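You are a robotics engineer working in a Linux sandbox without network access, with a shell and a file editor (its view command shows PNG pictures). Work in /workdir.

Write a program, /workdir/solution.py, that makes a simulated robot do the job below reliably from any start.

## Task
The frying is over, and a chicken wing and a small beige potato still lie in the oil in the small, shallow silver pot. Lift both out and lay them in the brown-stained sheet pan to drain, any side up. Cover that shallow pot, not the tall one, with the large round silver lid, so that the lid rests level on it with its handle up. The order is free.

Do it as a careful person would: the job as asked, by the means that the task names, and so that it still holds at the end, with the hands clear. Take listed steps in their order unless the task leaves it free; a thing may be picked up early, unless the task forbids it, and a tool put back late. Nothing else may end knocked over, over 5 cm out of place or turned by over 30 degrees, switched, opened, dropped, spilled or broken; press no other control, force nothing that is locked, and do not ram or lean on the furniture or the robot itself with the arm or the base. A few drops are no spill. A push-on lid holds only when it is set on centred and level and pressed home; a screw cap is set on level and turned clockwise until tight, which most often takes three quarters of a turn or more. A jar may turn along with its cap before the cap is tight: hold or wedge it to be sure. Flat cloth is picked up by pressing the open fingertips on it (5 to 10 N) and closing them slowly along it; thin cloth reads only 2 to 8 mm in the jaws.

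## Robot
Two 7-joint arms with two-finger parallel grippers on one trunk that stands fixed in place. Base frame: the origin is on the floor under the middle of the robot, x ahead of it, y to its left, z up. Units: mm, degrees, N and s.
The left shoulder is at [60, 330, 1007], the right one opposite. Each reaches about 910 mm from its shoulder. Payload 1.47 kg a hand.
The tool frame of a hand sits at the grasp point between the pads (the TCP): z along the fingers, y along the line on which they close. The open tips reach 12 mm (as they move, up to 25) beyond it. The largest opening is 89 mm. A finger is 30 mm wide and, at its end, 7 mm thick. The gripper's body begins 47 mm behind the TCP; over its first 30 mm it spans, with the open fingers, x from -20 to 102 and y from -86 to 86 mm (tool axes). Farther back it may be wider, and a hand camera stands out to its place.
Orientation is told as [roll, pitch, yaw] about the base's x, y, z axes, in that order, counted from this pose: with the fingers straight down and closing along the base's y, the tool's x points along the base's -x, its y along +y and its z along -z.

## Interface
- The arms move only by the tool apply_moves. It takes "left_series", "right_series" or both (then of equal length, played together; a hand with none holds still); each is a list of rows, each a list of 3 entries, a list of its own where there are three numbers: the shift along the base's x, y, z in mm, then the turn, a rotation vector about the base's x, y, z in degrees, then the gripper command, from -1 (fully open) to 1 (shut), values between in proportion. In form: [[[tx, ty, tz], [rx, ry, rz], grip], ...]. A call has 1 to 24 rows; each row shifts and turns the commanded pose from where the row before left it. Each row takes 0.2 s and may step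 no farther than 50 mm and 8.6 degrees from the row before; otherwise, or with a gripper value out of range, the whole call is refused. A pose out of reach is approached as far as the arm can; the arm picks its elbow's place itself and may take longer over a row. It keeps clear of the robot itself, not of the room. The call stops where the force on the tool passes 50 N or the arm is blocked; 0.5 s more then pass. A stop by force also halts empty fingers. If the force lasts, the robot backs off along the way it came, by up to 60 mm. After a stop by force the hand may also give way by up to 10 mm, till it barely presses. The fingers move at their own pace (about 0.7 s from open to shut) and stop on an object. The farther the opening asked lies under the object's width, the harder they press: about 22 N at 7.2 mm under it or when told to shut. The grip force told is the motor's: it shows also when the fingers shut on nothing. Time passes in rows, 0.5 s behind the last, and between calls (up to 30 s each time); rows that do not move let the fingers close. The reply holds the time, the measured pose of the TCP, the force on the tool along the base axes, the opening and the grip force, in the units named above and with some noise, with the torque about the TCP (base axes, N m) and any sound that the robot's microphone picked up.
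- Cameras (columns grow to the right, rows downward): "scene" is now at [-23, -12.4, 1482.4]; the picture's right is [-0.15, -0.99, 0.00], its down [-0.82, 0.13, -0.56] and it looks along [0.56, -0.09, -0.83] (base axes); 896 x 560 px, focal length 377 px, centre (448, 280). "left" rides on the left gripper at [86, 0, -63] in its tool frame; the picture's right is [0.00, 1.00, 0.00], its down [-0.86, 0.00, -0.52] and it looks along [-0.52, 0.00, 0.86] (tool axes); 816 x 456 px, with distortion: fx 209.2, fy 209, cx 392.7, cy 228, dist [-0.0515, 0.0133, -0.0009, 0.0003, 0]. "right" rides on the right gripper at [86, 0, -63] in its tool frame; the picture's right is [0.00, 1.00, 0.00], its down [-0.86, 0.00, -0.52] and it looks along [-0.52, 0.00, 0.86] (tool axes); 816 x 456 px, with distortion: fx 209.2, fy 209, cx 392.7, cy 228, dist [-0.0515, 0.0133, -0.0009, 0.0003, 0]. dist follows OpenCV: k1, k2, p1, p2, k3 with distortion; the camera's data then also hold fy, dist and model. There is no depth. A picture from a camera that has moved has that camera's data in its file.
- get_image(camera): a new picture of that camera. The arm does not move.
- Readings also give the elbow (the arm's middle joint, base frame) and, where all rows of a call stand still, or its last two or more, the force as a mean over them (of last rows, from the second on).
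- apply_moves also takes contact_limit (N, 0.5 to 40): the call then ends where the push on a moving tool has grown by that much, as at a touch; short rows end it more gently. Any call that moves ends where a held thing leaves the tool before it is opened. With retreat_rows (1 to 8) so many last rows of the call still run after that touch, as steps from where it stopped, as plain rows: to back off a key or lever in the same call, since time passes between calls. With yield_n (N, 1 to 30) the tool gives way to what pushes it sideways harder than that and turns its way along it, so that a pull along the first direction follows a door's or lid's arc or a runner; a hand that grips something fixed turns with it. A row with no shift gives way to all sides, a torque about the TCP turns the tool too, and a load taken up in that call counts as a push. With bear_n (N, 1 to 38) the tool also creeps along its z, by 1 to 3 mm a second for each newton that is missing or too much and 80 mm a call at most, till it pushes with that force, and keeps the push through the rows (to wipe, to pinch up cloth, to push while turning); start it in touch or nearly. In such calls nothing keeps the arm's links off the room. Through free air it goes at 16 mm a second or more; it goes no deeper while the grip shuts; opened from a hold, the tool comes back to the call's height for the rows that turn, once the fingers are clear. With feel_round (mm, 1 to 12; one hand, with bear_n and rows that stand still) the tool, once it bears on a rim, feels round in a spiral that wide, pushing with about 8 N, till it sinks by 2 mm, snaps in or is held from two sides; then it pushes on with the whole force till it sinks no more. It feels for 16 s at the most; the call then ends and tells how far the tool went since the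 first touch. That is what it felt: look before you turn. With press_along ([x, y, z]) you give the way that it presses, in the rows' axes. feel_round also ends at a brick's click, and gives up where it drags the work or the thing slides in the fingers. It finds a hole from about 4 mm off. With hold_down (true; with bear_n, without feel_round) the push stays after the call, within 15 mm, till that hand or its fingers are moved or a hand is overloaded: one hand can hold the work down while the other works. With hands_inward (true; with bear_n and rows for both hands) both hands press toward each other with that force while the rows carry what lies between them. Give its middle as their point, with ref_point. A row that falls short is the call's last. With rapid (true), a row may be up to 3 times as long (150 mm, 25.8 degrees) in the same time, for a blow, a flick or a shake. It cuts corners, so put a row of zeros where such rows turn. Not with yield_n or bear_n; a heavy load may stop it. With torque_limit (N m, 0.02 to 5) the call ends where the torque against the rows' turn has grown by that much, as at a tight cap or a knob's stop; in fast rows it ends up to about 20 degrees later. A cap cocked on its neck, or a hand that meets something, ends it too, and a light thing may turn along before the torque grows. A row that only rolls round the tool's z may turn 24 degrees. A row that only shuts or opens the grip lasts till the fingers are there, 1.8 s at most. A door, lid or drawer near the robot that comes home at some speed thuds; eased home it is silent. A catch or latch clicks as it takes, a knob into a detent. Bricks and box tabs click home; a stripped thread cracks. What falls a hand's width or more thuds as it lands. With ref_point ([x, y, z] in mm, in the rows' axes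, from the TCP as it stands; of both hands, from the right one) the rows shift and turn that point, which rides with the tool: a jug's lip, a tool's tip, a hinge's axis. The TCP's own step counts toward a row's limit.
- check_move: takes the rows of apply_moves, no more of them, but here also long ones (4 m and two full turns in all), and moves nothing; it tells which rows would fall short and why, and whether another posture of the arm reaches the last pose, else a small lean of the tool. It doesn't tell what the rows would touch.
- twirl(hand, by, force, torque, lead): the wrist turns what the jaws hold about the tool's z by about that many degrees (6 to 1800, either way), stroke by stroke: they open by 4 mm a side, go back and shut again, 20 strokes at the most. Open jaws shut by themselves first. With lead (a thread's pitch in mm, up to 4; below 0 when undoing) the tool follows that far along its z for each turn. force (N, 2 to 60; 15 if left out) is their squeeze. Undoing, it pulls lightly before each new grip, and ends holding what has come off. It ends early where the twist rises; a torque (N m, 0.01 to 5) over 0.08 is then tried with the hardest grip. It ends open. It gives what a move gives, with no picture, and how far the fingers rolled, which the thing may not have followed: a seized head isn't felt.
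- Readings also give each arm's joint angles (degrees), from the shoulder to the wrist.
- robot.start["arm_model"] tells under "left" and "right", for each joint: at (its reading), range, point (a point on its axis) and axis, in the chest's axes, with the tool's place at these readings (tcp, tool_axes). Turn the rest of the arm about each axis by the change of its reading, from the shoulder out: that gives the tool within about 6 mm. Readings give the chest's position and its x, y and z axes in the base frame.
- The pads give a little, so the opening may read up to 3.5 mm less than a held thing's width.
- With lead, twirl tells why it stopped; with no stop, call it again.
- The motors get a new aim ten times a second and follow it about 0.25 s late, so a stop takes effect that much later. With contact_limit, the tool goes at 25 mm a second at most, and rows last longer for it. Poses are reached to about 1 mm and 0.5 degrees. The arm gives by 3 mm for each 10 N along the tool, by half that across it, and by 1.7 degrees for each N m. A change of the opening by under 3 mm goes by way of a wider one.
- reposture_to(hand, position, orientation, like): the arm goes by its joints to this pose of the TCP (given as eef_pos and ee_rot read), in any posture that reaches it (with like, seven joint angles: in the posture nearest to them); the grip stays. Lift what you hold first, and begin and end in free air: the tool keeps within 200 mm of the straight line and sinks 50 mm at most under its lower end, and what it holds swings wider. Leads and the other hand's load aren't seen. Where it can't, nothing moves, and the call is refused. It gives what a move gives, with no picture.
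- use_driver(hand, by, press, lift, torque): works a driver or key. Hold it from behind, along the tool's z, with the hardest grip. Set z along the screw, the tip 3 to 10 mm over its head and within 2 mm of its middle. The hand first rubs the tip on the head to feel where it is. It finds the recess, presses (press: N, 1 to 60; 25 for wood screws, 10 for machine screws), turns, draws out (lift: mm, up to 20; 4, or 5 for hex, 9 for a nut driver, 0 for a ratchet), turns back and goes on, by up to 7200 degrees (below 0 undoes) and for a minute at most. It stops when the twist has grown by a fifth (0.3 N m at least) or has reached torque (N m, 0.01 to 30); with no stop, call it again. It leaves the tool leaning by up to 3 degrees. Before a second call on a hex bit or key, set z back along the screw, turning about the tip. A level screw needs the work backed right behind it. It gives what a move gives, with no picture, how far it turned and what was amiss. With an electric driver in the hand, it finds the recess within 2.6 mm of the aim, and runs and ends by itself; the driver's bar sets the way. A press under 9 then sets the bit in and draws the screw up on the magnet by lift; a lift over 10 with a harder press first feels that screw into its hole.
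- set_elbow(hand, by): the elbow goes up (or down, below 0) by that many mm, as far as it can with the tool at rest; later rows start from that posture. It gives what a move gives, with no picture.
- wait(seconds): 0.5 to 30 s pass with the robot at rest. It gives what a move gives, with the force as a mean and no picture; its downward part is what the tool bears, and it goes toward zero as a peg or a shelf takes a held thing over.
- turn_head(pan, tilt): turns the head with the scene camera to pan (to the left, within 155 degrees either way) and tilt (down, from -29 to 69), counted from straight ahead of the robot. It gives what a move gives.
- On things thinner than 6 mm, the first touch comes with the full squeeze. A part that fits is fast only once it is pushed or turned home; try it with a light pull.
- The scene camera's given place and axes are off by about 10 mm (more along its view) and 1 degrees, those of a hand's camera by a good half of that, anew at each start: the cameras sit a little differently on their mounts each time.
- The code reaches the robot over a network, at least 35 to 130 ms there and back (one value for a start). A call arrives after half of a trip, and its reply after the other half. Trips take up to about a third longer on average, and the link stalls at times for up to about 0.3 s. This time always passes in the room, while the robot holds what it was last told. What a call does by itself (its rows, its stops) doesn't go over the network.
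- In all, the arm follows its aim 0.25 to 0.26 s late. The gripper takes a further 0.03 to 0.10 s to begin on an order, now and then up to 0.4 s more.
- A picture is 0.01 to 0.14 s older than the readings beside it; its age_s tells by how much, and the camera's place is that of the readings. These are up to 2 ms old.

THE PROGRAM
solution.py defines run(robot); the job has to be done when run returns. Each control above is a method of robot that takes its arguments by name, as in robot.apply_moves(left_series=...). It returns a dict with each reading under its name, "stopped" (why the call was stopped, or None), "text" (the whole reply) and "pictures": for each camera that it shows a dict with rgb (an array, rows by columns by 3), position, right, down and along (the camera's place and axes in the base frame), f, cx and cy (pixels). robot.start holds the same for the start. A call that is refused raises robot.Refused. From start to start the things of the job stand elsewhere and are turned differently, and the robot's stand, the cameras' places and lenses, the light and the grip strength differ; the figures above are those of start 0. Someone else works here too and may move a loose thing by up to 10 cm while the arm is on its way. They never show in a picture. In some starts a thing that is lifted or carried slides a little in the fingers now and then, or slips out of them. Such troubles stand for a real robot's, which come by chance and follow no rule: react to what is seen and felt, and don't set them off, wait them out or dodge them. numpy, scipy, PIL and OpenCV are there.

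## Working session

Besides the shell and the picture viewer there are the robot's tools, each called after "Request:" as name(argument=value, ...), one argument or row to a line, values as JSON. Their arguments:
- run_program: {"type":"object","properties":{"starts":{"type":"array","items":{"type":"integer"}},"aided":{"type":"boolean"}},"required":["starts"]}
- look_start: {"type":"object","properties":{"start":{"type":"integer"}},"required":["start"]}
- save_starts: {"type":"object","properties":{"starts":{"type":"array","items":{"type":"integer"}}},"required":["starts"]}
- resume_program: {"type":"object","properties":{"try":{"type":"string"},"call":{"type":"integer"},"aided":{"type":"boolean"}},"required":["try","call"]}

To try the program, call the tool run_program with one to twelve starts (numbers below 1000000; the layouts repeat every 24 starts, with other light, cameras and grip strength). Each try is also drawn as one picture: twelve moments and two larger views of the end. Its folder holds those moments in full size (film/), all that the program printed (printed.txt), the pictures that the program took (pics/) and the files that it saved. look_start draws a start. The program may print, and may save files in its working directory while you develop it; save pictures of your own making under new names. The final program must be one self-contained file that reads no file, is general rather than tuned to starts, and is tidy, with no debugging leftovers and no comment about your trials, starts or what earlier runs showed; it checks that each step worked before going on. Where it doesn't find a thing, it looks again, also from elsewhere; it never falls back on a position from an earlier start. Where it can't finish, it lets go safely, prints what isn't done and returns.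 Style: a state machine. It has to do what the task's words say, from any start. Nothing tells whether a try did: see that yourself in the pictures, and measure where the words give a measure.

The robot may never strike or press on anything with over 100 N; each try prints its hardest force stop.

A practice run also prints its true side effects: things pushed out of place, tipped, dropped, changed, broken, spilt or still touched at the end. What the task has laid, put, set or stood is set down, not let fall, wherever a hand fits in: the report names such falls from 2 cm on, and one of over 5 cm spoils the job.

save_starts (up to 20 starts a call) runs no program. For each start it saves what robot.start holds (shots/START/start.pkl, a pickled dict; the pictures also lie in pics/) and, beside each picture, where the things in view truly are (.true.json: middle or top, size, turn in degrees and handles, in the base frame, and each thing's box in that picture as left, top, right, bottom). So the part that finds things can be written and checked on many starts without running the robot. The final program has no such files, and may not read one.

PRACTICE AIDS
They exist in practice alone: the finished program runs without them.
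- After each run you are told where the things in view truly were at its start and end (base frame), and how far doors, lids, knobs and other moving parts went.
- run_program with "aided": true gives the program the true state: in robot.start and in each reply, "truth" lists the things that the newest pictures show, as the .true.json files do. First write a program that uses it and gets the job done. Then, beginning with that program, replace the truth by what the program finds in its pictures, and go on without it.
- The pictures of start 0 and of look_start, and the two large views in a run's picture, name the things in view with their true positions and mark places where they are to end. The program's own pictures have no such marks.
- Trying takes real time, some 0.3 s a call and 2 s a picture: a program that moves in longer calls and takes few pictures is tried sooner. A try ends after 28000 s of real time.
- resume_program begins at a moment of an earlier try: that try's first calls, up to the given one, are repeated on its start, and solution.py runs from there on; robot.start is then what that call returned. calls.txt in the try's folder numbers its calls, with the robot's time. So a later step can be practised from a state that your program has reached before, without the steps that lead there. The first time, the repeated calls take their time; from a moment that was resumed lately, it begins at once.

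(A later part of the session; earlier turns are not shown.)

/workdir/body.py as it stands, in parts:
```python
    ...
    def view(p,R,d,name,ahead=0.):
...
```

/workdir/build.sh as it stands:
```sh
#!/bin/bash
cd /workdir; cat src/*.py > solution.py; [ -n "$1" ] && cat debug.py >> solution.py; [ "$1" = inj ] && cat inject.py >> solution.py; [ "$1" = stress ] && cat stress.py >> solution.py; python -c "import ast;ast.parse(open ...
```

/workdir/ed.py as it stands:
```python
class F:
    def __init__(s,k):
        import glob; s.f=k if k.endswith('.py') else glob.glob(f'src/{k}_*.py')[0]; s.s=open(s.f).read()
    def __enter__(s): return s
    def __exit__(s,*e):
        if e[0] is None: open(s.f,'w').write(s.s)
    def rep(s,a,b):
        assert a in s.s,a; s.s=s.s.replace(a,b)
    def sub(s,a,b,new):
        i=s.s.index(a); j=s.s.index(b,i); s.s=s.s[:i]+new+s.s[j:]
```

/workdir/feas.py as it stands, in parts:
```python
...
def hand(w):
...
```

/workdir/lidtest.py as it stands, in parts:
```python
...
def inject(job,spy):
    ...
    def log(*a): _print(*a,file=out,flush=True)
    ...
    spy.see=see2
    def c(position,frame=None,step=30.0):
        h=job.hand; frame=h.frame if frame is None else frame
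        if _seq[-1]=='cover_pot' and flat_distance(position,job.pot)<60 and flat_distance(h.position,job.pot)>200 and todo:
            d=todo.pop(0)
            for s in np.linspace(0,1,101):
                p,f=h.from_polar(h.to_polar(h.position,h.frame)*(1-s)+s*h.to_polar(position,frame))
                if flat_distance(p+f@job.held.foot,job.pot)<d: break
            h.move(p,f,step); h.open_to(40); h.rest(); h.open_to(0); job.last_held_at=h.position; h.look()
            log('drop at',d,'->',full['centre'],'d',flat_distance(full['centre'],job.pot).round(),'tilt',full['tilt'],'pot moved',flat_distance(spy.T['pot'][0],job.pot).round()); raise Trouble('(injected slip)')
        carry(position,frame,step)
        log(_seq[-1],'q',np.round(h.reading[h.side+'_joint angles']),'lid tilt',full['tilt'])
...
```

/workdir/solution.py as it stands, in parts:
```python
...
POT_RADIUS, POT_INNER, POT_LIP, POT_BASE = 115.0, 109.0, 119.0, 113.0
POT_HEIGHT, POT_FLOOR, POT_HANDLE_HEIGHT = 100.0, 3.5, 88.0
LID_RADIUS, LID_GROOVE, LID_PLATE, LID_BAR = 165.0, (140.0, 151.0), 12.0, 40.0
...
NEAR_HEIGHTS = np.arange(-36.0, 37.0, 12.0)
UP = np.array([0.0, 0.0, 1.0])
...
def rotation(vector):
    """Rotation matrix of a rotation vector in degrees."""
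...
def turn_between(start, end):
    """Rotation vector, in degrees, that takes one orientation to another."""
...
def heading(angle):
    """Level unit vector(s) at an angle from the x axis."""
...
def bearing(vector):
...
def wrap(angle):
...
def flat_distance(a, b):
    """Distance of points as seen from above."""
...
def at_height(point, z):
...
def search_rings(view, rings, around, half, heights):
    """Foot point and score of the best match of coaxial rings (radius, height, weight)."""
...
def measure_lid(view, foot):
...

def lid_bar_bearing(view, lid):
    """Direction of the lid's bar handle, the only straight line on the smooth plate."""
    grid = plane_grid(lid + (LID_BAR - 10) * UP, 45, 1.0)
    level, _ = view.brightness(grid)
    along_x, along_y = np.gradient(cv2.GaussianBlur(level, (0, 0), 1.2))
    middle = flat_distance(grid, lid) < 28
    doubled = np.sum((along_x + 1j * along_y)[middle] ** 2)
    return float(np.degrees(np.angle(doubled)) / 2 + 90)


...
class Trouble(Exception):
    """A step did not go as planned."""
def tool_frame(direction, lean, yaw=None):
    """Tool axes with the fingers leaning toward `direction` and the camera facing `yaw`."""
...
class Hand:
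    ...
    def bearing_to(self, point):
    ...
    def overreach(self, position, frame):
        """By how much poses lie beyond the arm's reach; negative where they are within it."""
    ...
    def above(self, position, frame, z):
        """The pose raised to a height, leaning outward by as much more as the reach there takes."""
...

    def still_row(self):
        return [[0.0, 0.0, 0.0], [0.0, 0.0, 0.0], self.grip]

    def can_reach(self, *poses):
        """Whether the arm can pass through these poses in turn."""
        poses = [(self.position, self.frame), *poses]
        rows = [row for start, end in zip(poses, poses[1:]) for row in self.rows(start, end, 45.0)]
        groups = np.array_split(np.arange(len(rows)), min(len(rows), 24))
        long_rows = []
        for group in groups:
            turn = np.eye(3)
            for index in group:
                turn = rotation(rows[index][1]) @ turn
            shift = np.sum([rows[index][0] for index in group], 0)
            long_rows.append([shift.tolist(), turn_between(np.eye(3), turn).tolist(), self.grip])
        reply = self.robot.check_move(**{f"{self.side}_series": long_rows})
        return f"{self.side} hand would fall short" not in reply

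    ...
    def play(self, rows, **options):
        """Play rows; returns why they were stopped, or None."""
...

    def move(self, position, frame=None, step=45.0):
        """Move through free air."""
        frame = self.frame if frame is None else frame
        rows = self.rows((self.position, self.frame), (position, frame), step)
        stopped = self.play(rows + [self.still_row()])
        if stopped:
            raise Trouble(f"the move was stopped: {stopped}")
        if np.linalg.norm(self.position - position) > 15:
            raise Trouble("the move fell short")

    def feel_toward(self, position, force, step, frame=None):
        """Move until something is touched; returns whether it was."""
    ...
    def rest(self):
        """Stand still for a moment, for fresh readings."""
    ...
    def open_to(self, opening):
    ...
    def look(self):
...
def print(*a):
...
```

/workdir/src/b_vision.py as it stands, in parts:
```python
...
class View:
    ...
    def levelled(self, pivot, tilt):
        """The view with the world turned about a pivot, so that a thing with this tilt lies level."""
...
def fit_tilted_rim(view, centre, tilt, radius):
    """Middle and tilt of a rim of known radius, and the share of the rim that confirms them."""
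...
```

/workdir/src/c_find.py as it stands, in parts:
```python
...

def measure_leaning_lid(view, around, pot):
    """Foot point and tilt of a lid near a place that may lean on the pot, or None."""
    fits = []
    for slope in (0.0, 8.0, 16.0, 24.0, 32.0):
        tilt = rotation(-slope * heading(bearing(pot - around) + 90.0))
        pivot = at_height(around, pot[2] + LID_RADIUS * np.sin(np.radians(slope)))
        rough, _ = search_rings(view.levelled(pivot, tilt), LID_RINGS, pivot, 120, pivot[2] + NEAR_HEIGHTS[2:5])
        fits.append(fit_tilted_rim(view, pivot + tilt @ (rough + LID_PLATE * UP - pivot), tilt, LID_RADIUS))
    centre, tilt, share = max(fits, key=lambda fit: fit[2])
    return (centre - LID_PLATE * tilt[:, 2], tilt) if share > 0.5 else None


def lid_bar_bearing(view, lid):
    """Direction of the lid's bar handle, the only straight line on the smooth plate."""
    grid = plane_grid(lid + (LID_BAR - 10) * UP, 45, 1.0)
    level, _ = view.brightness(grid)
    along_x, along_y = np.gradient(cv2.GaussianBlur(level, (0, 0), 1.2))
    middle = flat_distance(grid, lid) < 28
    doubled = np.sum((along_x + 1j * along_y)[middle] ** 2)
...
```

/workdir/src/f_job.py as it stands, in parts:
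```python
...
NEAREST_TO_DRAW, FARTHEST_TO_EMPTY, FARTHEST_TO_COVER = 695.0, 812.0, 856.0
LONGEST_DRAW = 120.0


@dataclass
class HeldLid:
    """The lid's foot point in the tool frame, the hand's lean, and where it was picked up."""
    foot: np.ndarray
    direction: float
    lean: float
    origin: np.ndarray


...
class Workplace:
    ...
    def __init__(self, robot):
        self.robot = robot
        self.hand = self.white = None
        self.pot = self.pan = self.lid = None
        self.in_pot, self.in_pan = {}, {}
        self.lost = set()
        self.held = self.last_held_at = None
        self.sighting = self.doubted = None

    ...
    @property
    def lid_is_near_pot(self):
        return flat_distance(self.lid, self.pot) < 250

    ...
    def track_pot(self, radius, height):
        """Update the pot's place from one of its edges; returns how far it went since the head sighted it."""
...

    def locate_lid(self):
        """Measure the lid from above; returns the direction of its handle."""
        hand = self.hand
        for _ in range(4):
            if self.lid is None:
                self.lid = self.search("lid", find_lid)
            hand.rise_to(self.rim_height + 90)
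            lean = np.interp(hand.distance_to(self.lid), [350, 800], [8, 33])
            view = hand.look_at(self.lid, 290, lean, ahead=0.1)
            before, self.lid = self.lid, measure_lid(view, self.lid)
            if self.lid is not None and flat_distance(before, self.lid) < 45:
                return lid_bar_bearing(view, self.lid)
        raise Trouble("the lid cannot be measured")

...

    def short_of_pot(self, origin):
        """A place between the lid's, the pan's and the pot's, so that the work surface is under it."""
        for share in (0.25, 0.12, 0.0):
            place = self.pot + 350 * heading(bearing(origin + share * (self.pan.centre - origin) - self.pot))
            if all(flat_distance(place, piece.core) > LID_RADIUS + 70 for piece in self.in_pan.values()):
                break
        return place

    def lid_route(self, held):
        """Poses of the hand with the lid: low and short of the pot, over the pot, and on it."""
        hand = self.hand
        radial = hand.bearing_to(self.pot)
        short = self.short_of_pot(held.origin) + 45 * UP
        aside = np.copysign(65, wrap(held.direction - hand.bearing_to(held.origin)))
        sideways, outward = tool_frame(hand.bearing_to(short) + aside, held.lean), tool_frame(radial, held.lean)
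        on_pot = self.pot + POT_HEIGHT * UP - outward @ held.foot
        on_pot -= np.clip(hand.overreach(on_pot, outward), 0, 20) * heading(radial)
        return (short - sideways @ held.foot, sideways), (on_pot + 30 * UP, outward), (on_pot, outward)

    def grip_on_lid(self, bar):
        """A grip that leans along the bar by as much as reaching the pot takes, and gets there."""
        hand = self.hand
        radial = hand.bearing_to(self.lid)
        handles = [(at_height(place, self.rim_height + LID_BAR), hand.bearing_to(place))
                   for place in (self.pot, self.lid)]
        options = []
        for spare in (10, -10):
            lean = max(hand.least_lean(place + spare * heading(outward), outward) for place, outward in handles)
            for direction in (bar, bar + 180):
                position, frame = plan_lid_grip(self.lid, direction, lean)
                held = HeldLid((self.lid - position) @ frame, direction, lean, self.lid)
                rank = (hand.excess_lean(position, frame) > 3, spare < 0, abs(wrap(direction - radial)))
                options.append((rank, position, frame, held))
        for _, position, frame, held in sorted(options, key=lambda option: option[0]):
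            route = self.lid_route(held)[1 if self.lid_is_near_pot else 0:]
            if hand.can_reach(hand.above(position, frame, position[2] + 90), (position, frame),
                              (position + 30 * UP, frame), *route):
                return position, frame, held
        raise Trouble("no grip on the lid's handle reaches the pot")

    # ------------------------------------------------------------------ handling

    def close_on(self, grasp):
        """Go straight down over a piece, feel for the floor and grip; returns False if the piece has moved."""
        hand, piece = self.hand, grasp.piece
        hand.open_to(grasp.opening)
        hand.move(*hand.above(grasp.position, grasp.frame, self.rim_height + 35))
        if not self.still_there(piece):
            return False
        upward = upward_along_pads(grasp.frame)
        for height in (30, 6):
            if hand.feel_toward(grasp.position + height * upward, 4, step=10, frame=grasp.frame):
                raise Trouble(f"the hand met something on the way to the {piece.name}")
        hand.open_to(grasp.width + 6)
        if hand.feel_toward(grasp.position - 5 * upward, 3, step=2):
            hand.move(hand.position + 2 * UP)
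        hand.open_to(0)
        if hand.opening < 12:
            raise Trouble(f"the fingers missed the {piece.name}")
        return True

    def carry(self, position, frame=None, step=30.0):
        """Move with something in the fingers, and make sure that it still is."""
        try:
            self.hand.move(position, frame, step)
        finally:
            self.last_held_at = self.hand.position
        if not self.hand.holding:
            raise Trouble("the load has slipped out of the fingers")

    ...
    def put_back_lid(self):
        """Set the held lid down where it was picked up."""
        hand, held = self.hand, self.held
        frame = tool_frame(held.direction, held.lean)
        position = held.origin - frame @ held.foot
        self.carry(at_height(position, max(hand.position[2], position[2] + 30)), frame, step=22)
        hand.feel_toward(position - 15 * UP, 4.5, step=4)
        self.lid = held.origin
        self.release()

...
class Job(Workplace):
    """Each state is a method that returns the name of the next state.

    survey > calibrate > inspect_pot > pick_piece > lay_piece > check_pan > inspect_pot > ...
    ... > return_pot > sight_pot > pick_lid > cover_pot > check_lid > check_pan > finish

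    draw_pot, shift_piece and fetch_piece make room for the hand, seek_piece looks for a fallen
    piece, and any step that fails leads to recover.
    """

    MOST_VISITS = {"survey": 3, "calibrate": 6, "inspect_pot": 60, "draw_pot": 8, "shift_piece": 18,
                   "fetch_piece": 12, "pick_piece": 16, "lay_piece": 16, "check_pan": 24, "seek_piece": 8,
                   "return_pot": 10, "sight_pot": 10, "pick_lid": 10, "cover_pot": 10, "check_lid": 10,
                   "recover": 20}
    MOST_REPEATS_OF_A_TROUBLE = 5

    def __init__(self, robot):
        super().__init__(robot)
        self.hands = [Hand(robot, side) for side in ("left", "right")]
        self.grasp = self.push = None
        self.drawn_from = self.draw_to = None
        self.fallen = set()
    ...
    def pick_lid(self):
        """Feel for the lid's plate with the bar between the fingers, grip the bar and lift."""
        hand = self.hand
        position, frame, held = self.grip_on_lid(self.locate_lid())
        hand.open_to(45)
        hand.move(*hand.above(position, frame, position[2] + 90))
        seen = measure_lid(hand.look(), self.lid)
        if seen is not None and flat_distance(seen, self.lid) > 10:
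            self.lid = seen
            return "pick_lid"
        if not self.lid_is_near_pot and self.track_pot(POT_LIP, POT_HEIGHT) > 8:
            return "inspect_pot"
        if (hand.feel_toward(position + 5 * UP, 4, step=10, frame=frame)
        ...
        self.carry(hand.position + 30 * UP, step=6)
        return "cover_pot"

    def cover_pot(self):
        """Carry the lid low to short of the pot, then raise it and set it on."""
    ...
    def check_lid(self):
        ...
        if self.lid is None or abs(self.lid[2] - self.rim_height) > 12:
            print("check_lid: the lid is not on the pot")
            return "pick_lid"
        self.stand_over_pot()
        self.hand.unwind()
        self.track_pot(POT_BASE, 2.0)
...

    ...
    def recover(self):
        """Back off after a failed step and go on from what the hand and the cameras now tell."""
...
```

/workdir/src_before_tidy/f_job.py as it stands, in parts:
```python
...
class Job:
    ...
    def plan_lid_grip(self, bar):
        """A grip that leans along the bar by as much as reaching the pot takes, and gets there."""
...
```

```bash
cd /workdir && cat > e1.py <<'EOF'
from ed import F
with F('c') as f:
    f.sub('def measure_leaning_lid(','def lid_bar_bearing(','''def measure_leaning_lid(view, around, pot):
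    """Foot point and tilt of a lid with its lowest edge on the work surface, or None.

    One picture of a circle fits two tilts; only one of them meets the surface.
    """
    best = (None, 0.5)
    for slope in (0.0, 8.0, 16.0, 24.0, 32.0):
        tilt = rotation(-slope * heading(bearing(pot - around) + 90.0))
        pivot = at_height(around, pot[2] + LID_RADIUS * np.sin(np.radians(slope)))
        rough, _ = search_rings(view.levelled(pivot, tilt), LID_RINGS, pivot, 120, pivot[2] + NEAR_HEIGHTS[2:5])
        centre, tilt, share = fit_tilted_rim(view, pivot + tilt @ (rough + LID_PLATE * UP - pivot), tilt, LID_RADIUS)
        foot, dip = centre - LID_PLATE * tilt[:, 2], LID_RADIUS * np.hypot(*tilt[:2, 2])
        if share > best[1] and abs(foot[2] - dip - pot[2]) < 16:
            best = ((foot, tilt if dip > 11 else LEVEL), share)
    return best[0]


''')
    f.rep('''        centre, tilt, share = fit_tilted_rim(view, pivot + tilt @ (rough + LID_PLATE * UP - pivot), tilt, LID_RADIUS)
''','''        centre = pivot + tilt @ (rough + LID_PLATE * UP - pivot)
        centre, tilt, share = fit_tilted_rim(view, centre, tilt, LID_RADIUS)
''')
with F('f') as f:
    f.rep('''"""The lid's foot point in the tool frame, the hand's lean, and where it was picked up."""''','''"""The lid's foot point in the tool frame, the hand's lean, and where it can be put back."""''')
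    f.rep('self.pot = self.pan = self.lid = None','self.pot = self.pan = self.lid = self.lid_home = None')
    f.rep('''"""Measure the lid from above; returns the direction of its handle."""''','''"""Measure the lid from above; returns its tilt and the direction of its handle."""''')
    f.rep('''            before, self.lid = self.lid, measure_lid(view, self.lid)
            if self.lid is not None and flat_distance(before, self.lid) < 45:
                return lid_bar_bearing(view, self.lid)
''','''            before, self.lid, tilt = self.lid, measure_lid(view, self.lid), LEVEL
            if self.lid is None or min(abs(self.lid[2] - z) for z in (self.pot[2], self.rim_height)) > 6:
                self.lid, tilt = measure_leaning_lid(view, before, self.pot) or (self.lid, LEVEL)
            if self.lid is not None and flat_distance(before, self.lid) < 45:
                if self.lid_home is None:
                    self.lid_home = at_height(self.lid, self.pot[2])
                return tilt, lid_bar_bearing(view.levelled(self.lid, tilt), self.lid)
''')
    f.rep('''    def short_of_pot(self, origin):
        """A place between the lid's, the pan's and the pot's, so that the work surface is under it."""
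        for share in (0.25, 0.12, 0.0):
            place = self.pot + 350 * heading(bearing(origin + share * (self.pan.centre - origin) - self.pot))
''','''    def short_of_pot(self):
        """A place between the lid's first one, the pan and the pot, so that the work surface is under it."""
        for share in (0.25, 0.12, 0.0):
            inward = self.lid_home + share * (self.pan.centre - self.lid_home) - self.pot
            place = self.pot + 350 * heading(bearing(inward))
''')
    f.rep('self.short_of_pot(held.origin)','self.short_of_pot()')
    f.rep('''    # ------------------------------------------------------------------ handling
''','''    def grip_on_leaning_lid(self, bar, tilt):
        """A grip square to a leaning lid, for laying it flat in its first place."""
        radial = self.hand.bearing_to(self.lid)
        direction = radial + wrap(2 * (bar - radial)) / 2
        position, frame = plan_lid_grip(self.lid, direction, 0.0)
        held = HeldLid((self.lid - position) @ frame, direction, 0.0, self.lid_home)
        return self.lid + tilt @ (position - self.lid), tilt @ frame, held

    # ------------------------------------------------------------------ handling
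''')
    f.rep('"""Set the held lid down where it was picked up."""','"""Set the held lid down flat, away from the pot."""')
    f.sub('''        position, frame, held = self.grip_on_lid(self.locate_lid())''','''        hand.open_to(0)
        if not 3 < hand.opening < 15''','''        tilt, bar = self.locate_lid()
        leaning, upward = tilt is not LEVEL, tilt[:, 2]
        position, frame, held = self.grip_on_leaning_lid(bar, tilt) if leaning else self.grip_on_lid(bar)
        hand.open_to(45)
        hand.move(*hand.above(position + 90 * upward, frame, position[2] + 90))
        seen = measure_lid(hand.look().levelled(self.lid, tilt), self.lid)
        if seen is not None and flat_distance(seen, self.lid) > 10:
            self.lid = seen
            return "pick_lid"
        if not leaning and not self.lid_is_near_pot and self.track_pot(POT_LIP, POT_HEIGHT) > 8:
            return "inspect_pot"
        if (hand.feel_toward(position + 5 * upward, 4, step=10, frame=frame)
                or not hand.feel_toward(position - 12 * upward, 2.5, step=2)):
            raise Trouble("the lid's plate is not where it was seen")
        hand.move(hand.position + 4.5 * upward)
''')
    f.rep('''        return "cover_pot"

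    def cover_pot(self):''','''        return "flatten_lid" if leaning else "cover_pot"

    def flatten_lid(self):
        """Lay down a lid that was leaning, to take it afresh with a grip that reaches the pot."""
        self.put_back_lid()
        return "pick_lid"

    def cover_pot(self):''')
    f.rep('''            print("check_lid: the lid is not on the pot")
''','''            print("check_lid: the lid is not on the pot")
            fallen = self.last_held_at - self.pot
            self.lid = self.pot + max(np.hypot(*fallen[:2]), LID_RADIUS + POT_RADIUS) * heading(bearing(fallen))
''')
    f.rep('''    draw_pot, shift_piece and fetch_piece make room for the hand, seek_piece looks for a fallen
    piece, and any step that fails leads to recover.''','''    draw_pot, shift_piece and fetch_piece make room for the hand, seek_piece and flatten_lid deal
    with what has fallen, and any step that fails leads to recover.''')
    f.rep('''                   "return_pot": 10, "sight_pot": 10, "pick_lid": 10, "cover_pot": 10, "check_lid": 10,
                   "recover": 20}''','''                   "return_pot": 10, "sight_pot": 10, "pick_lid": 16, "flatten_lid": 6, "cover_pot": 10,
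                   "check_lid": 12, "recover": 20}''')
EOF
PYTHONPATH=. python e1.py && sed -n '/def pick_lid/,/# ----.*trouble and/p' src/f_job.py; ./build.sh dev; cat lidtest.py >> solution.py; cat >> solution.py <<'EOF'
_k=lambda x,y:tuple(np.round(np.array([x,y])/4).astype(int))
DROPS={_k(316,-210):[345,280],_k(375,-155):[300,120],_k(442,305):[260,150],_k(327,-327):[200,90],_k(508,-41):[220,320],_k(448,309):[200,330]}
EOF
```

```text
    def pick_lid(self):
        """Feel for the lid's plate with the bar between the fingers, grip the bar and lift."""
        hand = self.hand
        tilt, bar = self.locate_lid()
        leaning, upward = tilt is not LEVEL, tilt[:, 2]
        position, frame, held = self.grip_on_leaning_lid(bar, tilt) if leaning else self.grip_on_lid(bar)
        hand.open_to(45)
        hand.move(*hand.above(position + 90 * upward, frame, position[2] + 90))
        seen = measure_lid(hand.look().levelled(self.lid, tilt), self.lid)
        if seen is not None and flat_distance(seen, self.lid) > 10:
            self.lid = seen
            return "pick_lid"
        if not leaning and not self.lid_is_near_pot and self.track_pot(POT_LIP, POT_HEIGHT) > 8:
            return "inspect_pot"
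        if (hand.feel_toward(position + 5 * upward, 4, step=10, frame=frame)
                or not hand.feel_toward(position - 12 * upward, 2.5, step=2)):
            raise Trouble("the lid's plate is not where it was seen")
        hand.move(hand.position + 4.5 * upward)
        hand.open_to(0)
        if not 3 < hand.opening < 15:
            raise Trouble("the fingers missed the lid's handle")
        self.held = held
        self.covered, self.lid_moved = False, True
        self.carry(hand.position + 30 * UP, step=6)
        return "flatten_lid" if leaning else "cover_pot"

    def flatten_lid(self):
        """Lay down a lid that was leaning, to take it afresh with a grip that reaches the pot."""
        self.put_back_lid()
        return "pick_lid"

    def cover_pot(self):
        """Carry the lid low to short of the pot, then raise it and set it on."""
        hand = self.hand
        short, over_pot, (position, _) = self.lid_route(self.held)
        if not self.lid_is_near_pot:
            self.carry(*short, step=22)
        self.carry(at_height(hand.position, over_pot[0][2]), step=20)
        self.carry(*over_pot, step=22)
        touched = (hand.feel_toward(position + 8 * UP, 5, step=5)
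                   or hand.feel_toward(position - 15 * UP, 4.5, step=2))
        if not touched or not hand.holding:
            raise Trouble("the lid did not come to rest on the pot")
        self.lid = self.pot + POT_HEIGHT * UP
        self.release()
        return "check_lid"

    def check_lid(self):
        """See that the lid lies level at the height of the pot's rim, with the pot right under it."""
        rim = self.pot + POT_HEIGHT * UP
        self.lid = measure_lid(self.look_from_above(rim, 300), rim)
        if self.lid is None or abs(self.lid[2] - self.rim_height) > 12:
            print("check_lid: the lid is not on the pot")
            fallen = self.last_held_at - self.pot
            self.lid = self.pot + max(np.hypot(*fallen[:2]), LID_RADIUS + POT_RADIUS) * heading(bearing(fallen))
            return "pick_lid"
        self.stand_over_pot()
        self.hand.unwind()
        self.track_pot(POT_BASE, 2.0)
        self.stand_over_pot()
        if flat_distance(self.pot, self.lid) > 14:
            print("check_lid: the lid lies off the pot's middle")
            return "pick_lid"
        self.covered = True
        return "check_pan"

    # ------------------------------------------------------------------ trouble and the end
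1633 solution.py
```

Request:
run_program(
  starts=[0,1,4,8,14,18],
  aided=true,
)

```text
start 0: the program ran to its end; ended at 226 s after 145 calls; force stops 0; side effects: none; picture: runs/035_start0/film.png
truly, at the start (base frame, mm): chicken wing middle [773.0, -508.0, 772.0], turned -135.0 degrees; stained sheet pan top [718.0, 0.0, 755.0], turned -135.0 degrees; new potato middle [838.0, -575.0, 771.0], turned -135.0 degrees; pot lid middle [316.0, -210.0, 775.0], turned -64.0 degrees; shallow fry pot middle [806.0, -537.0, 802.0], turned -45.0 degrees
truly, at the end (base frame, mm): stained sheet pan top [718.0, 0.0, 755.0], turned -135.0 degrees; new potato middle [838.0, -575.0, 771.0], turned -135.0 degrees; pot lid middle [808.0, -537.0, 875.0], turned -16.0 degrees; shallow fry pot middle [806.0, -537.0, 802.0], turned -45.0 degrees
truly, parts that move: yellow lighter trigger slides from 0 (shut) to 9 (open) mm: -0 at the start, -0 to -0 on the way, -0 at the end
 cover_pot: (injected slip)
 check_lid: the lid is not on the pot
 cover_pot: (injected slip)
 check_lid: the lid is not on the pot
 not done: the potato is not in the pan; the wing is not in the pan
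 C r s PL CV REC cl PL flatten_lid PL CV REC cl PL flatten_lid PL CV cl c

start 1: the program ran to its end; ended at 685 s after 433 calls; force stops 0; side effects: none; picture: runs/035_start1/film.png
truly, at the start (base frame, mm): stained sheet pan top [754.0, 106.0, 755.0], turned -135.0 degrees; new potato middle [873.0, -469.0, 771.0], turned -135.0 degrees; pot lid middle [375.0, -155.0, 775.0], turned -37.0 degrees; shallow fry pot middle [842.0, -431.0, 802.0], turned -45.0 degrees
truly, at the end (base frame, mm): stained sheet pan top [754.0, 106.0, 755.0], turned -135.0 degrees; new potato middle [874.0, -469.0, 771.0], turned -135.0 degrees; pot lid middle [753.0, -331.0, 872.0], turned -30.0 degrees; shallow fry pot middle [842.0, -431.0, 802.0], turned -45.0 degrees
truly, parts that move: yellow lighter trigger slides from 0 (shut) to 9 (open) mm: -0 at the start, -0 to -0 on the way, -0 at the end
 cover_pot: (injected slip)
 check_lid: the lid is not on the pot
 cover_pot: (injected slip)
 check_lid: the lid is not on the pot
 pick_lid: the fingers missed the lid's handle
 check_lid: the lid is not on the pot
 pick_lid: the lid is not in sight
 check_lid: the lid is not on the pot
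 pick_lid: the lid's plate is not where it was seen
 check_lid: the lid is not on the pot
 pick_lid: the lid's plate is not where it was seen
 check_lid: the lid is not on the pot
 pick_lid: the fingers missed the lid's handle
 check_lid: the lid is not on the pot
 pick_lid: the fingers missed the lid's handle
 check_lid: the lid is not on the pot
 pick_lid: the fingers missed the lid's handle
 check_lid: the lid is not on the pot
 pick_lid: the lid's plate is not where it was seen
 check_lid: the lid is not on the pot
 pick_lid: the lid is not in sight
 check_lid: the lid is not on the pot
 pick_lid: the lid is not in sight
 check_lid: the lid is not on the pot
 pick_lid: the lid is not in sight
 check_lid: given up after too many attempts
 not done: the potato is not in the pan; the wing is not in the pan; the pot is not covered
 C r s PL CV REC cl PL flatten_lid PL CV REC cl PL REC cl PL REC cl PL REC cl PL REC cl PL REC cl PL REC cl PL REC cl PL REC cl PL REC cl PL REC cl PL REC

start 4: the program ran to its end; ended at 251 s after 159 calls; force stops 0; side effects: none; picture: runs/035_start4/film.png
truly, at the start (base frame, mm): stained sheet pan top [408.0, 758.0, 755.0], turned -90.0 degrees; new potato middle [899.0, 436.0, 771.0], turned -90.0 degrees; pot lid middle [442.0, 305.0, 775.0], turned -56.0 degrees; shallow fry pot middle [850.0, 440.0, 802.0], turned 0.0 degrees; stained sheet pan middle [408.0, 758.0, 765.0], turned -89.0 degrees
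truly, at the end (base frame, mm): stained sheet pan top [408.0, 758.0, 755.0], turned -90.0 degrees; pot lid middle [848.0, 438.0, 875.0], turned 8.0 degrees; shallow fry pot middle [850.0, 440.0, 802.0], turned 0.0 degrees
truly, parts that move: yellow lighter trigger slides from 0 (shut) to 9 (open) mm: -0 at the start, -0 to -0 on the way, -0 at the end
 cover_pot: (injected slip)
 check_lid: the lid is not on the pot
 cover_pot: (injected slip)
 check_lid: the lid is not on the pot
 not done: the potato is not in the pan; the wing is not in the pan
 C r s PL CV REC cl PL flatten_lid PL CV REC cl PL flatten_lid PL CV cl c

start 8: the program ran to its end; ended at 197 s after 136 calls; force stops 0; side effects: none; picture: runs/035_start8/film.png
truly, at the start (base frame, mm): chicken wing middle [738.0, -544.0, 772.0], turned -135.0 degrees; stained sheet pan top [683.0, -35.0, 755.0], turned -135.0 degrees; new potato middle [803.0, -610.0, 771.0], turned -135.0 degrees; pot lid middle [327.0, -327.0, 775.0], turned 126.0 degrees; shallow fry pot middle [771.0, -573.0, 802.0], turned -45.0 degrees
truly, at the end (base frame, mm): stained sheet pan top [683.0, -35.0, 755.0], turned -135.0 degrees; new potato middle [803.0, -610.0, 771.0], turned -135.0 degrees; pot lid middle [773.0, -573.0, 875.0], turned 161.0 degrees; shallow fry pot middle [771.0, -573.0, 802.0], turned -45.0 degrees
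truly, parts that move: yellow lighter trigger slides from 0 (shut) to 9 (open) mm: -0 at the start, -0 to -0 on the way, -0 at the end
 cover_pot: (injected slip)
 check_lid: the lid is not on the pot
 cover_pot: (injected slip)
 check_lid: the lid lies off the pot's middle
 not done: the potato is not in the pan
 C r s PL CV REC cl PL flatten_lid PL CV REC cl PL CV cl c

start 14: the program ran to its end; ended at 477 s after 306 calls; force stops 0; side effects: fry pan was pushed out of place; yellow lighter was pushed out of place; picture: runs/035_start14/film.png
truly, at the start (base frame, mm): stained sheet pan top [707.0, 328.0, 755.0], turned 43.0 degrees; new potato middle [944.0, -328.0, 771.0], turned -135.0 degrees; pot lid middle [508.0, -41.0, 775.0], turned 111.0 degrees; shallow fry pot middle [912.0, -290.0, 802.0], turned -45.0 degrees; stained sheet pan middle [707.0, 328.0, 765.0], turned 44.0 degrees
truly, at the end (base frame, mm): chicken wing middle [1103.0, -423.0, 771.0], turned -153.0 degrees; stained sheet pan top [710.0, 329.0, 755.0], turned 45.0 degrees; new potato middle [1141.0, -498.0, 771.0], turned -154.0 degrees; pot lid middle [906.0, -288.0, 824.0], turned -176.0 degrees; shallow fry pot middle [1122.0, -452.0, 802.0], turned -63.0 degrees
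truly, parts that move: yellow lighter trigger slides from 0 (shut) to 9 (open) mm: -0 at the start, -0 to -0 on the way, -0 at the end
 cover_pot: (injected slip)
 check_lid: the lid is not on the pot
 cover_pot: (injected slip)
 check_lid: the lid is not on the pot
 check_lid: the lid is not on the pot
 pick_lid: the lid is not in sight
 check_lid: the lid is not on the pot
 pick_lid: the lid is not in sight
 check_lid: the lid is not on the pot
 pick_lid: the lid's plate is not where it was seen
 check_lid: the lid is not on the pot
 pick_lid: the lid's plate is not where it was seen
 check_lid: the lid is not on the pot
 pick_lid: the lid is not in sight
 check_lid: the lid is not on the pot
 pick_lid: the lid is not in sight
 check_lid: the lid is not on the pot
 pick_lid: the lid is not in sight
 not done: the potato is not in the pan; the wing is not in the pan; the pot is not covered
 C r s PL CV REC cl PL flatten_lid PL CV REC cl PL flatten_lid PL CV cl PL REC cl PL REC cl PL REC cl PL REC cl PL REC cl PL REC cl PL

start 18: the program ran to its end; ended at 218 s after 140 calls; force stops 0; side effects: none; picture: runs/035_start18/film.png
truly, at the start (base frame, mm): stained sheet pan top [408.0, 758.0, 755.0], turned -90.0 degrees; new potato middle [899.0, 436.0, 771.0], turned -90.0 degrees; pot lid middle [448.0, 309.0, 775.0], turned 12.0 degrees; shallow fry pot middle [850.0, 440.0, 802.0], turned 0.0 degrees
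truly, at the end (base frame, mm): stained sheet pan top [408.0, 758.0, 755.0], turned -90.0 degrees; pot lid middle [851.0, 441.0, 875.0], turned 8.0 degrees; shallow fry pot middle [850.0, 440.0, 802.0], turned 0.0 degrees
truly, parts that move: yellow lighter trigger slides from 0 (shut) to 9 (open) mm: -0 at the start, -0 to -0 on the way, -0 at the end
 cover_pot: (injected slip)
 check_lid: the lid is not on the pot
cover_pot !  heard: thud 96
 cover_pot: (injected slip)
 check_lid: the lid is not on the pot
 not done: the potato is not in the pan; the wing is not in the pan
 C r s PL CV REC cl PL flatten_lid PL CV REC cl PL CV cl c
```

```bash
cd /workdir && for s in 1 14; do echo == $s; grep -v '^track check' runs/035_start$s/stress.txt | sed 's/  */ /g' | head -24; done; grep -a -v '^$' runs/035_start14/dbg.txt | sed -n '8,45p' | cut -c1-150; python ld.py 035_start1 | cut -c1-900;  python ld.py 035_start14 | cut -c1-900
```

```text
== 1
track pick_lid 1.00 [0 0]
pick_lid q [-36. -36. 83. 155. 28. 30. 59.] lid tilt 0
cover_pot q [-97. -42. 113. 119. 26. 38. 55.] lid tilt 1
cover_pot q [-90. -37. 102. 114. 20. 50. 56.] lid tilt 1
drop at 300 -> [612.0, -216.0, 815.0] d 315.0 tilt 16 pot moved 1.0
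pick_lid q [-115. -32. 125. 111. 18. 43. 49.] lid tilt 16
flatten_lid q [-92. 22. 121. 147. -26. 48. 93.] lid tilt 1
track pick_lid 0.75 [0 0]
pick_lid q [-94. 8. 133. 151. -46. 42. 120.] lid tilt 0
cover_pot q [-117. -24. 136. 120. -9. 35. 80.] lid tilt 1
cover_pot q [-113. -16. 132. 115. -14. 47. 80.] lid tilt 1
drop at 120 -> [765.0, -332.0, 873.0] d 126.0 tilt 9 pot moved 1.0
== 14
track pick_lid 0.77 [0 0]
pick_lid q [ -25. 37. 48. 114. 25. 45. -112.] lid tilt 0
cover_pot q [-16. 47. 40. 92. 24. 41. -97.] lid tilt 1
cover_pot q [-18. 40. 41. 90. 24. 49. -92.] lid tilt 1
drop at 220 -> [750.0, -106.0, 831.0] d 246.0 tilt 23 pot moved 1.0
pick_lid q [ 27. 53. -4. 57. -21. 64. -19.] lid tilt 23
flatten_lid q [ 25. 17. 9. 111. -4. 52. -17.] lid tilt 1
track pick_lid 0.68 [0 0]
pick_lid q [ 41. 70. -10. 35. -3. 119. 162.] lid tilt 3
cover_pot q [ 46. 41. -12. 91. -49. 50. 110.] lid tilt 6
cover_pot q [ 46. 33. -11. 89. -46. 57. 102.] lid tilt 6
drop at 320 -> [681.0, -76.0, 815.0] d 315.0 tilt 16 pot moved 1.0
pick_lid q [ 24. 42. 4. 77. -19. 58. 76.] lid tilt 16
flatten_lid q [ 22. 19. 12. 111. -5. 51. 75.] lid tilt 1
track pick_lid 0.60 [0 0]
pick_lid q [ 36. 26. 14. 115. -63. 60. 132.] lid tilt 0
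cover_pot q [ 30. 40. 9. 89. -62. 58. 115.] lid tilt 2
cover_pot q [ 29. 33. 11. 87. -57. 63. 107.] lid tilt 1
cover_pot q [-12. 63. 30. 51. -42. 28. 19.] lid tilt 5
check_lid check_lid: the lid is not on the pot
[50 t=72] potErr [-0.3 -0.8 -1.3]
pick_lid [62 t=90] width 7.7 q [ 27.  53.  -4.  57. -21.  64. -19.]
flatten_lid [67 t=102]
pick_lid [82 t=123] width 7.9 q [ 41.  70. -10.  35.  -3. 119. 162.]
cover_pot cover_pot: (injected slip)
recover [91 t=135]
check_lid check_lid: the lid is not on the pot
[94 t=138] potErr [-0.3 -0.8 -1.3]
pick_lid [104 t=155] width 7.3 q [ 24.  42.   4.  77. -19.  58.  76.]
flatten_lid [109 t=165]
pick_lid [124 t=186] width 8.2 q [ 36.  26.  14. 115. -63.  60. 132.]
cover_pot [132 t=202] potErr [-210.3  161.2   -1.3]
check_lid    ~ wing [ 879. -261.  772.] -> [1103. -423.  771.] yaw -153.0 tilt 23 call 135
   ~ potato [ 944. -328.  771.] -> [1141. -498.  771.] yaw -154.0 tilt 15 call 135
check_lid: the lid is not on the pot
[135 t=205] potErr [-210.3  161.2   -1.3]
pick_lid pick_lid: the lid is not in sight
recover [157 t=240]
check_lid check_lid: the lid is not on the pot
[159 t=242] potErr [-210.3  161.2   -1.3]
pick_lid pick_lid: the lid is not in sight
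recover [181 t=278]
check_lid check_lid: the lid is not on the pot
[183 t=281] potErr [-210.3  161.2   -1.3]
pick_lid pick_lid: the lid's plate is not where it was seen
recover [206 t=319]
check_lid check_lid: the lid is not on the pot
[209 t=322] potErr [-210.3  161.2   -1.3]
pick_lid pick_lid: the lid's plate is not where it was seen
recover [232 t=358]
check_lid check_lid: the lid is not on the pot
[235 t=361] potErr [-210.3  161.2   -1.3]
pick_lid pick_lid: the lid is not in sight
recover [257 t=396]
check_lid check_lid: the lid is not on the pot
[259 t=399] potErr [-210.3  161.2   -1.3]
pick_lid pick_lid: the lid is not in sight
[(5, 'head_view'), (9, 'calibrate'), (11, 'calibrate'), (13, 'calibrate'), (15, 'calibrate'), (16, 'head_view'), (18, 'look_into_pot'), (23, 'head_view'), (24, 'sight_pot'), (25, 'head_view'), (27, 'locate_lid'), (31, 'pick_lid'), (33, 'head_view'), (45, 'c'), (50, 'look_from_above'), (52, 'locate_lid'), (55, 'pick_lid'), (69, 'locate_lid'), (73, 'pick_lid'), (75, 'head_view'), (87, 'c'), (92, 'look_from_above'), (94, 'locate_lid'), (95, 'head_view'), (97, 'head_view'), (99, 'head_view'), (101, 'head_view'), (105, 'high_views'), (108, 'high_views'), (111, 'high_views'), (113, 'locate_lid'), (116, 'pick_lid'), (126, 'look_from_above'), (128, 'locate_lid'), (129, 'head_view'), (131, 'head_view'), (133, 'head_view'), (135, 'head_view'), (139, 'high_views'), (142, 'high_views'), (145, 'high_views'), (150, 'look_from_above'), (152, 'locate_lid'), (153, 'head_view'), (155, 'head_view'), (157, 
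[(5, 'head_view'), (9, 'calibrate'), (11, 'calibrate'), (13, 'calibrate'), (15, 'calibrate'), (16, 'head_view'), (18, 'look_into_pot'), (23, 'head_view'), (24, 'sight_pot'), (25, 'head_view'), (27, 'locate_lid'), (31, 'pick_lid'), (33, 'head_view'), (45, 'c'), (50, 'look_from_above'), (52, 'locate_lid'), (54, 'locate_lid'), (57, 'pick_lid'), (71, 'locate_lid'), (75, 'pick_lid'), (77, 'head_view'), (89, 'c'), (94, 'look_from_above'), (96, 'locate_lid'), (99, 'pick_lid'), (113, 'locate_lid'), (117, 'pick_lid'), (119, 'head_view'), (135, 'look_from_above'), (137, 'locate_lid'), (138, 'head_view'), (140, 'head_view'), (142, 'head_view'), (144, 'head_view'), (148, 'high_views'), (151, 'high_views'), (154, 'high_views'), (159, 'look_from_above'), (161, 'locate_lid'), (162, 'head_view'), (164, 'head_view'), (166, 'head_view'), (168, 'head_view'), (172, 'high_views'), (175, 'high_views'), (178, 
```

```bash
cd /workdir && cat > e1.py <<'EOF'
from ed import F
with F('c') as f:
    f.sub('def measure_leaning_lid(','def lid_bar_bearing(','''def measure_leaning_lid(first, second, around, pot):
    """Foot point and tilt of a lid that may lean on the pot, or None.

    One view of a circle fits two tilts, so a second view has to agree.
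    """
    best = (None, 1.0)
    for slope, lift in ((0, 0), (8, 23), (16, 45), (24, 67), (32, 87), (8, POT_HEIGHT)):
        tilt = rotation(-slope * heading(bearing(pot - around) + 90.0))
        pivot = at_height(around, pot[2] + lift)
        rough, _ = search_rings(first.levelled(pivot, tilt), LID_RINGS, pivot, 140, pivot[2] + NEAR_HEIGHTS[2:5])
        centre = pivot + tilt @ (rough + LID_PLATE * UP - pivot)
        centre, tilt, share = fit_tilted_rim(first, centre, tilt, LID_RADIUS)
        other_centre, other_tilt, other_share = fit_tilted_rim(second, centre, tilt, LID_RADIUS)
        agreed = np.linalg.norm(other_centre - centre) < 8 and np.linalg.norm(turn_between(tilt, other_tilt)) < 4
        if agreed and share + other_share > best[1]:
            level = np.linalg.norm(turn_between(LEVEL, tilt)) < 4
            best = ((centre - LID_PLATE * tilt[:, 2], LEVEL if level else tilt), share + other_share)
    return best[0]


''')
with F('d') as f:
    f.rep('''    def still_row(self):''','''    def rows_through(self, poses, step):
        """Rows from the hand's pose through these poses in turn."""
        poses = [(self.position, self.frame), *poses]
        return [row for start, end in zip(poses, poses[1:]) for row in self.rows(start, end, step)]

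    def still_row(self):''')
    f.rep('''        poses = [(self.position, self.frame), *poses]
        rows = [row for start, end in zip(poses, poses[1:]) for row in self.rows(start, end, 45.0)]
''','''        rows = self.rows_through(poses, 45.0)
''')
    f.rep('''    def move(self, position, frame=None, step=45.0):
        """Move through free air."""
        frame = self.frame if frame is None else frame
        rows = self.rows((self.position, self.frame), (position, frame), step)
        stopped = self.play(rows + [self.still_row()])
''','''    def move(self, position, frame=None, step=45.0, via=()):
        """Move through free air."""
        frame = self.frame if frame is None else frame
        stopped = self.play(self.rows_through([*via, (position, frame)], step) + [self.still_row()])
''')
    f.rep('''        rows = self.rows((self.position, self.frame), (position, frame), step)
        return bool(self.play(rows, contact_limit=force))''','''        return bool(self.play(self.rows_through([(position, frame)], step), contact_limit=force))''')
with F('f') as f:
    f.rep('''                self.lid, tilt = measure_leaning_lid(view, before, self.pot) or (self.lid, LEVEL)
''','''                hand.move(hand.position + 100 * heading(hand.bearing_to(before) + 90.0))
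                self.lid, tilt = measure_leaning_lid(view, hand.look(), before, self.pot) or (self.lid, LEVEL)
''')
    f.sub('    def lid_route(','    def grip_on_lid(','''    def lid_route(self, held):
        """Legs of poses that keep the lid level: low to short of the pot, up, and over the pot."""
        hand = self.hand
        radial = hand.bearing_to(self.pot)
        goal = self.pot + POT_HEIGHT * UP
        outward = tool_frame(radial, held.lean)
        goal -= np.clip(hand.overreach(goal - outward @ held.foot, outward), 0, 20) * heading(radial)
        turned = wrap(held.direction - hand.bearing_to(held.origin))
        stops = [np.r_[held.origin + LID_LIFT * UP, turned]]
        if not self.lid_is_near_pot:
            sideways = np.copysign(65, turned)
            stops += [np.r_[self.short_of_pot() + rise * UP, sideways] for rise in (40, POT_HEIGHT + 50)]
        stops.append(np.r_[goal + LID_LIFT * UP, 0.0])
        legs = []
        for start, end in zip(stops, stops[1:]):
            steps = np.linspace(start, end, 2 + int(abs(end[3] - start[3]) / 22))[1:]
            frames = [tool_frame(hand.bearing_to(step[:3]) + step[3], held.lean) for step in steps]
            legs.append([(step[:3] - frame @ held.foot, frame) for step, frame in zip(steps, frames)])
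        return legs

''')
    f.rep('''            route = self.lid_route(held)[1 if self.lid_is_near_pot else 0:]
            if hand.can_reach(hand.above(position, frame, position[2] + 90), (position, frame),
                              (position + 30 * UP, frame), *route):
''','''            route = [(position + LID_LIFT * UP, frame), *chain(*self.lid_route(held))]
            on_pot = (route[-1][0] - LID_LIFT * UP, route[-1][1])
            if hand.can_reach(hand.above(position, frame, position[2] + 90), (position, frame), *route, on_pot):
''')
    f.rep('''        radial = self.hand.bearing_to(self.lid)
        direction = radial + wrap(2 * (bar - radial)) / 2
        position, frame = plan_lid_grip(self.lid, direction, 0.0)
        held = HeldLid((self.lid - position) @ frame, direction, 0.0, self.lid_home)
''','''        radial = self.hand.bearing_to(self.lid)
        turned = wrap(2 * (bar - radial)) / 2
        position, frame = plan_lid_grip(self.lid, radial + turned, 0.0)
        sideways = self.hand.bearing_to(self.lid_home) + np.copysign(65, turned)
        held = HeldLid((self.lid - position) @ frame, sideways, 0.0, self.lid_home)
''')
    f.rep('''"""A grip square to a leaning lid, for laying it flat in its first place."""''','''"""A grip square to a leaning lid, for laying it flat in its first place with its bar sideways."""''')
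    f.rep('''    def carry(self, position, frame=None, step=30.0):''','''    def carry(self, position, frame=None, step=30.0, via=()):''')
    f.rep('''            self.hand.move(position, frame, step)''','''            self.hand.move(position, frame, step, via)''')
    f.rep('max(hand.position[2], position[2] + 30)','max(hand.position[2], position[2] + LID_LIFT)')
    f.rep('self.carry(hand.position + 30 * UP, step=6)','self.carry(hand.position + LID_LIFT * UP, step=6)')
    f.sub('''        short, over_pot, (position, _) = self.lid_route(self.held)''','''        touched = (hand.feel_toward(position + 8 * UP, 5''','''        for *via, (position, frame) in self.lid_route(self.held):
            self.carry(position, frame, step=25, via=via)
        position = position - LID_LIFT * UP
''')
    f.rep('''            fallen = self.last_held_at - self.pot
            self.lid = self.pot + max(np.hypot(*fallen[:2]), LID_RADIUS + POT_RADIUS) * heading(bearing(fallen))
''','''            self.lid = self.where_lid_fell()
''')
    f.rep('''    def locate_lid(self):''','''    def where_lid_fell(self):
        """A guess: under the place where it was last held or, near the pot, slid off and leaning on it."""
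        distance = flat_distance(self.last_held_at, self.pot)
        if distance > 2 * LID_RADIUS:
            return at_height(self.last_held_at, self.pot[2])
        return self.pot + max(distance, 210) * heading(bearing(self.last_held_at - self.pot)) + 50 * UP

    def locate_lid(self):''')
    f.rep('LONGEST_DRAW = 120.0\n','LONGEST_DRAW = 120.0\nLID_LIFT = 30.0\n')
    f.rep('''        return flat_distance(self.lid, self.pot) < 250''','''        return flat_distance(self.lid, self.pot) < LID_RADIUS''')
    f.rep('lid_is_near_pot(self)','lid_is_on_pot(self)')
EOF
PYTHONPATH=. python e1.py && sed -i 's/self.lid_is_near_pot/self.lid_is_on_pot/' src/f_job.py && python - <<'EOF'
s=open('lidtest.py').read()
a=s.index('    def c(position'); 
s=s[:a]+'''    def c(position,frame=None,step=30.0,via=()):
        h=job.hand; frame=h.frame if frame is None else frame
        if _seq[-1]=='cover_pot' and flat_distance(position,job.pot)<60 and flat_distance(h.position,job.pot)>200 and todo:
            d=todo.pop(0); rows=h.rows_through([*via,(position,frame)],step); p=h.position
            for k,r in enumerate(rows):
                p=p+r[0]
                if flat_distance(p,job.pot)<d: break
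            h.play(rows[:k+1]); h.open_to(40); h.rest(); h.open_to(0); job.last_held_at=h.position; h.look()
            log('drop at',d,'->',full['centre'],'d',flat_distance(full['centre'],job.pot).round(),'tilt',full['tilt'],'pot moved',flat_distance(spy.T['pot'][0],job.pot).round()); raise Trouble('(injected slip)')
        carry(position,frame,step,via)
        log(_seq[-1][:2],np.round(h.reading[h.side+'_joint angles'])[4:],'t',full['tilt'])
    job.carry=c
_k=lambda x,y:tuple(np.round(np.array([x,y])/4).astype(int))
'''
open('lidtest.py','w').write(s)
EOF
./build.sh dev; cat lidtest.py >> solution.py; cat >> solution.py <<'EOF'
DROPS={_k(316,-210):[135,110],_k(375,-155):[300,125],_k(442,305):[130,110],_k(524,-242):[180,145],_k(508,-41):[220,320],_k(292,-249):[150,60]}
EOF
```

```text
1653 solution.py
```

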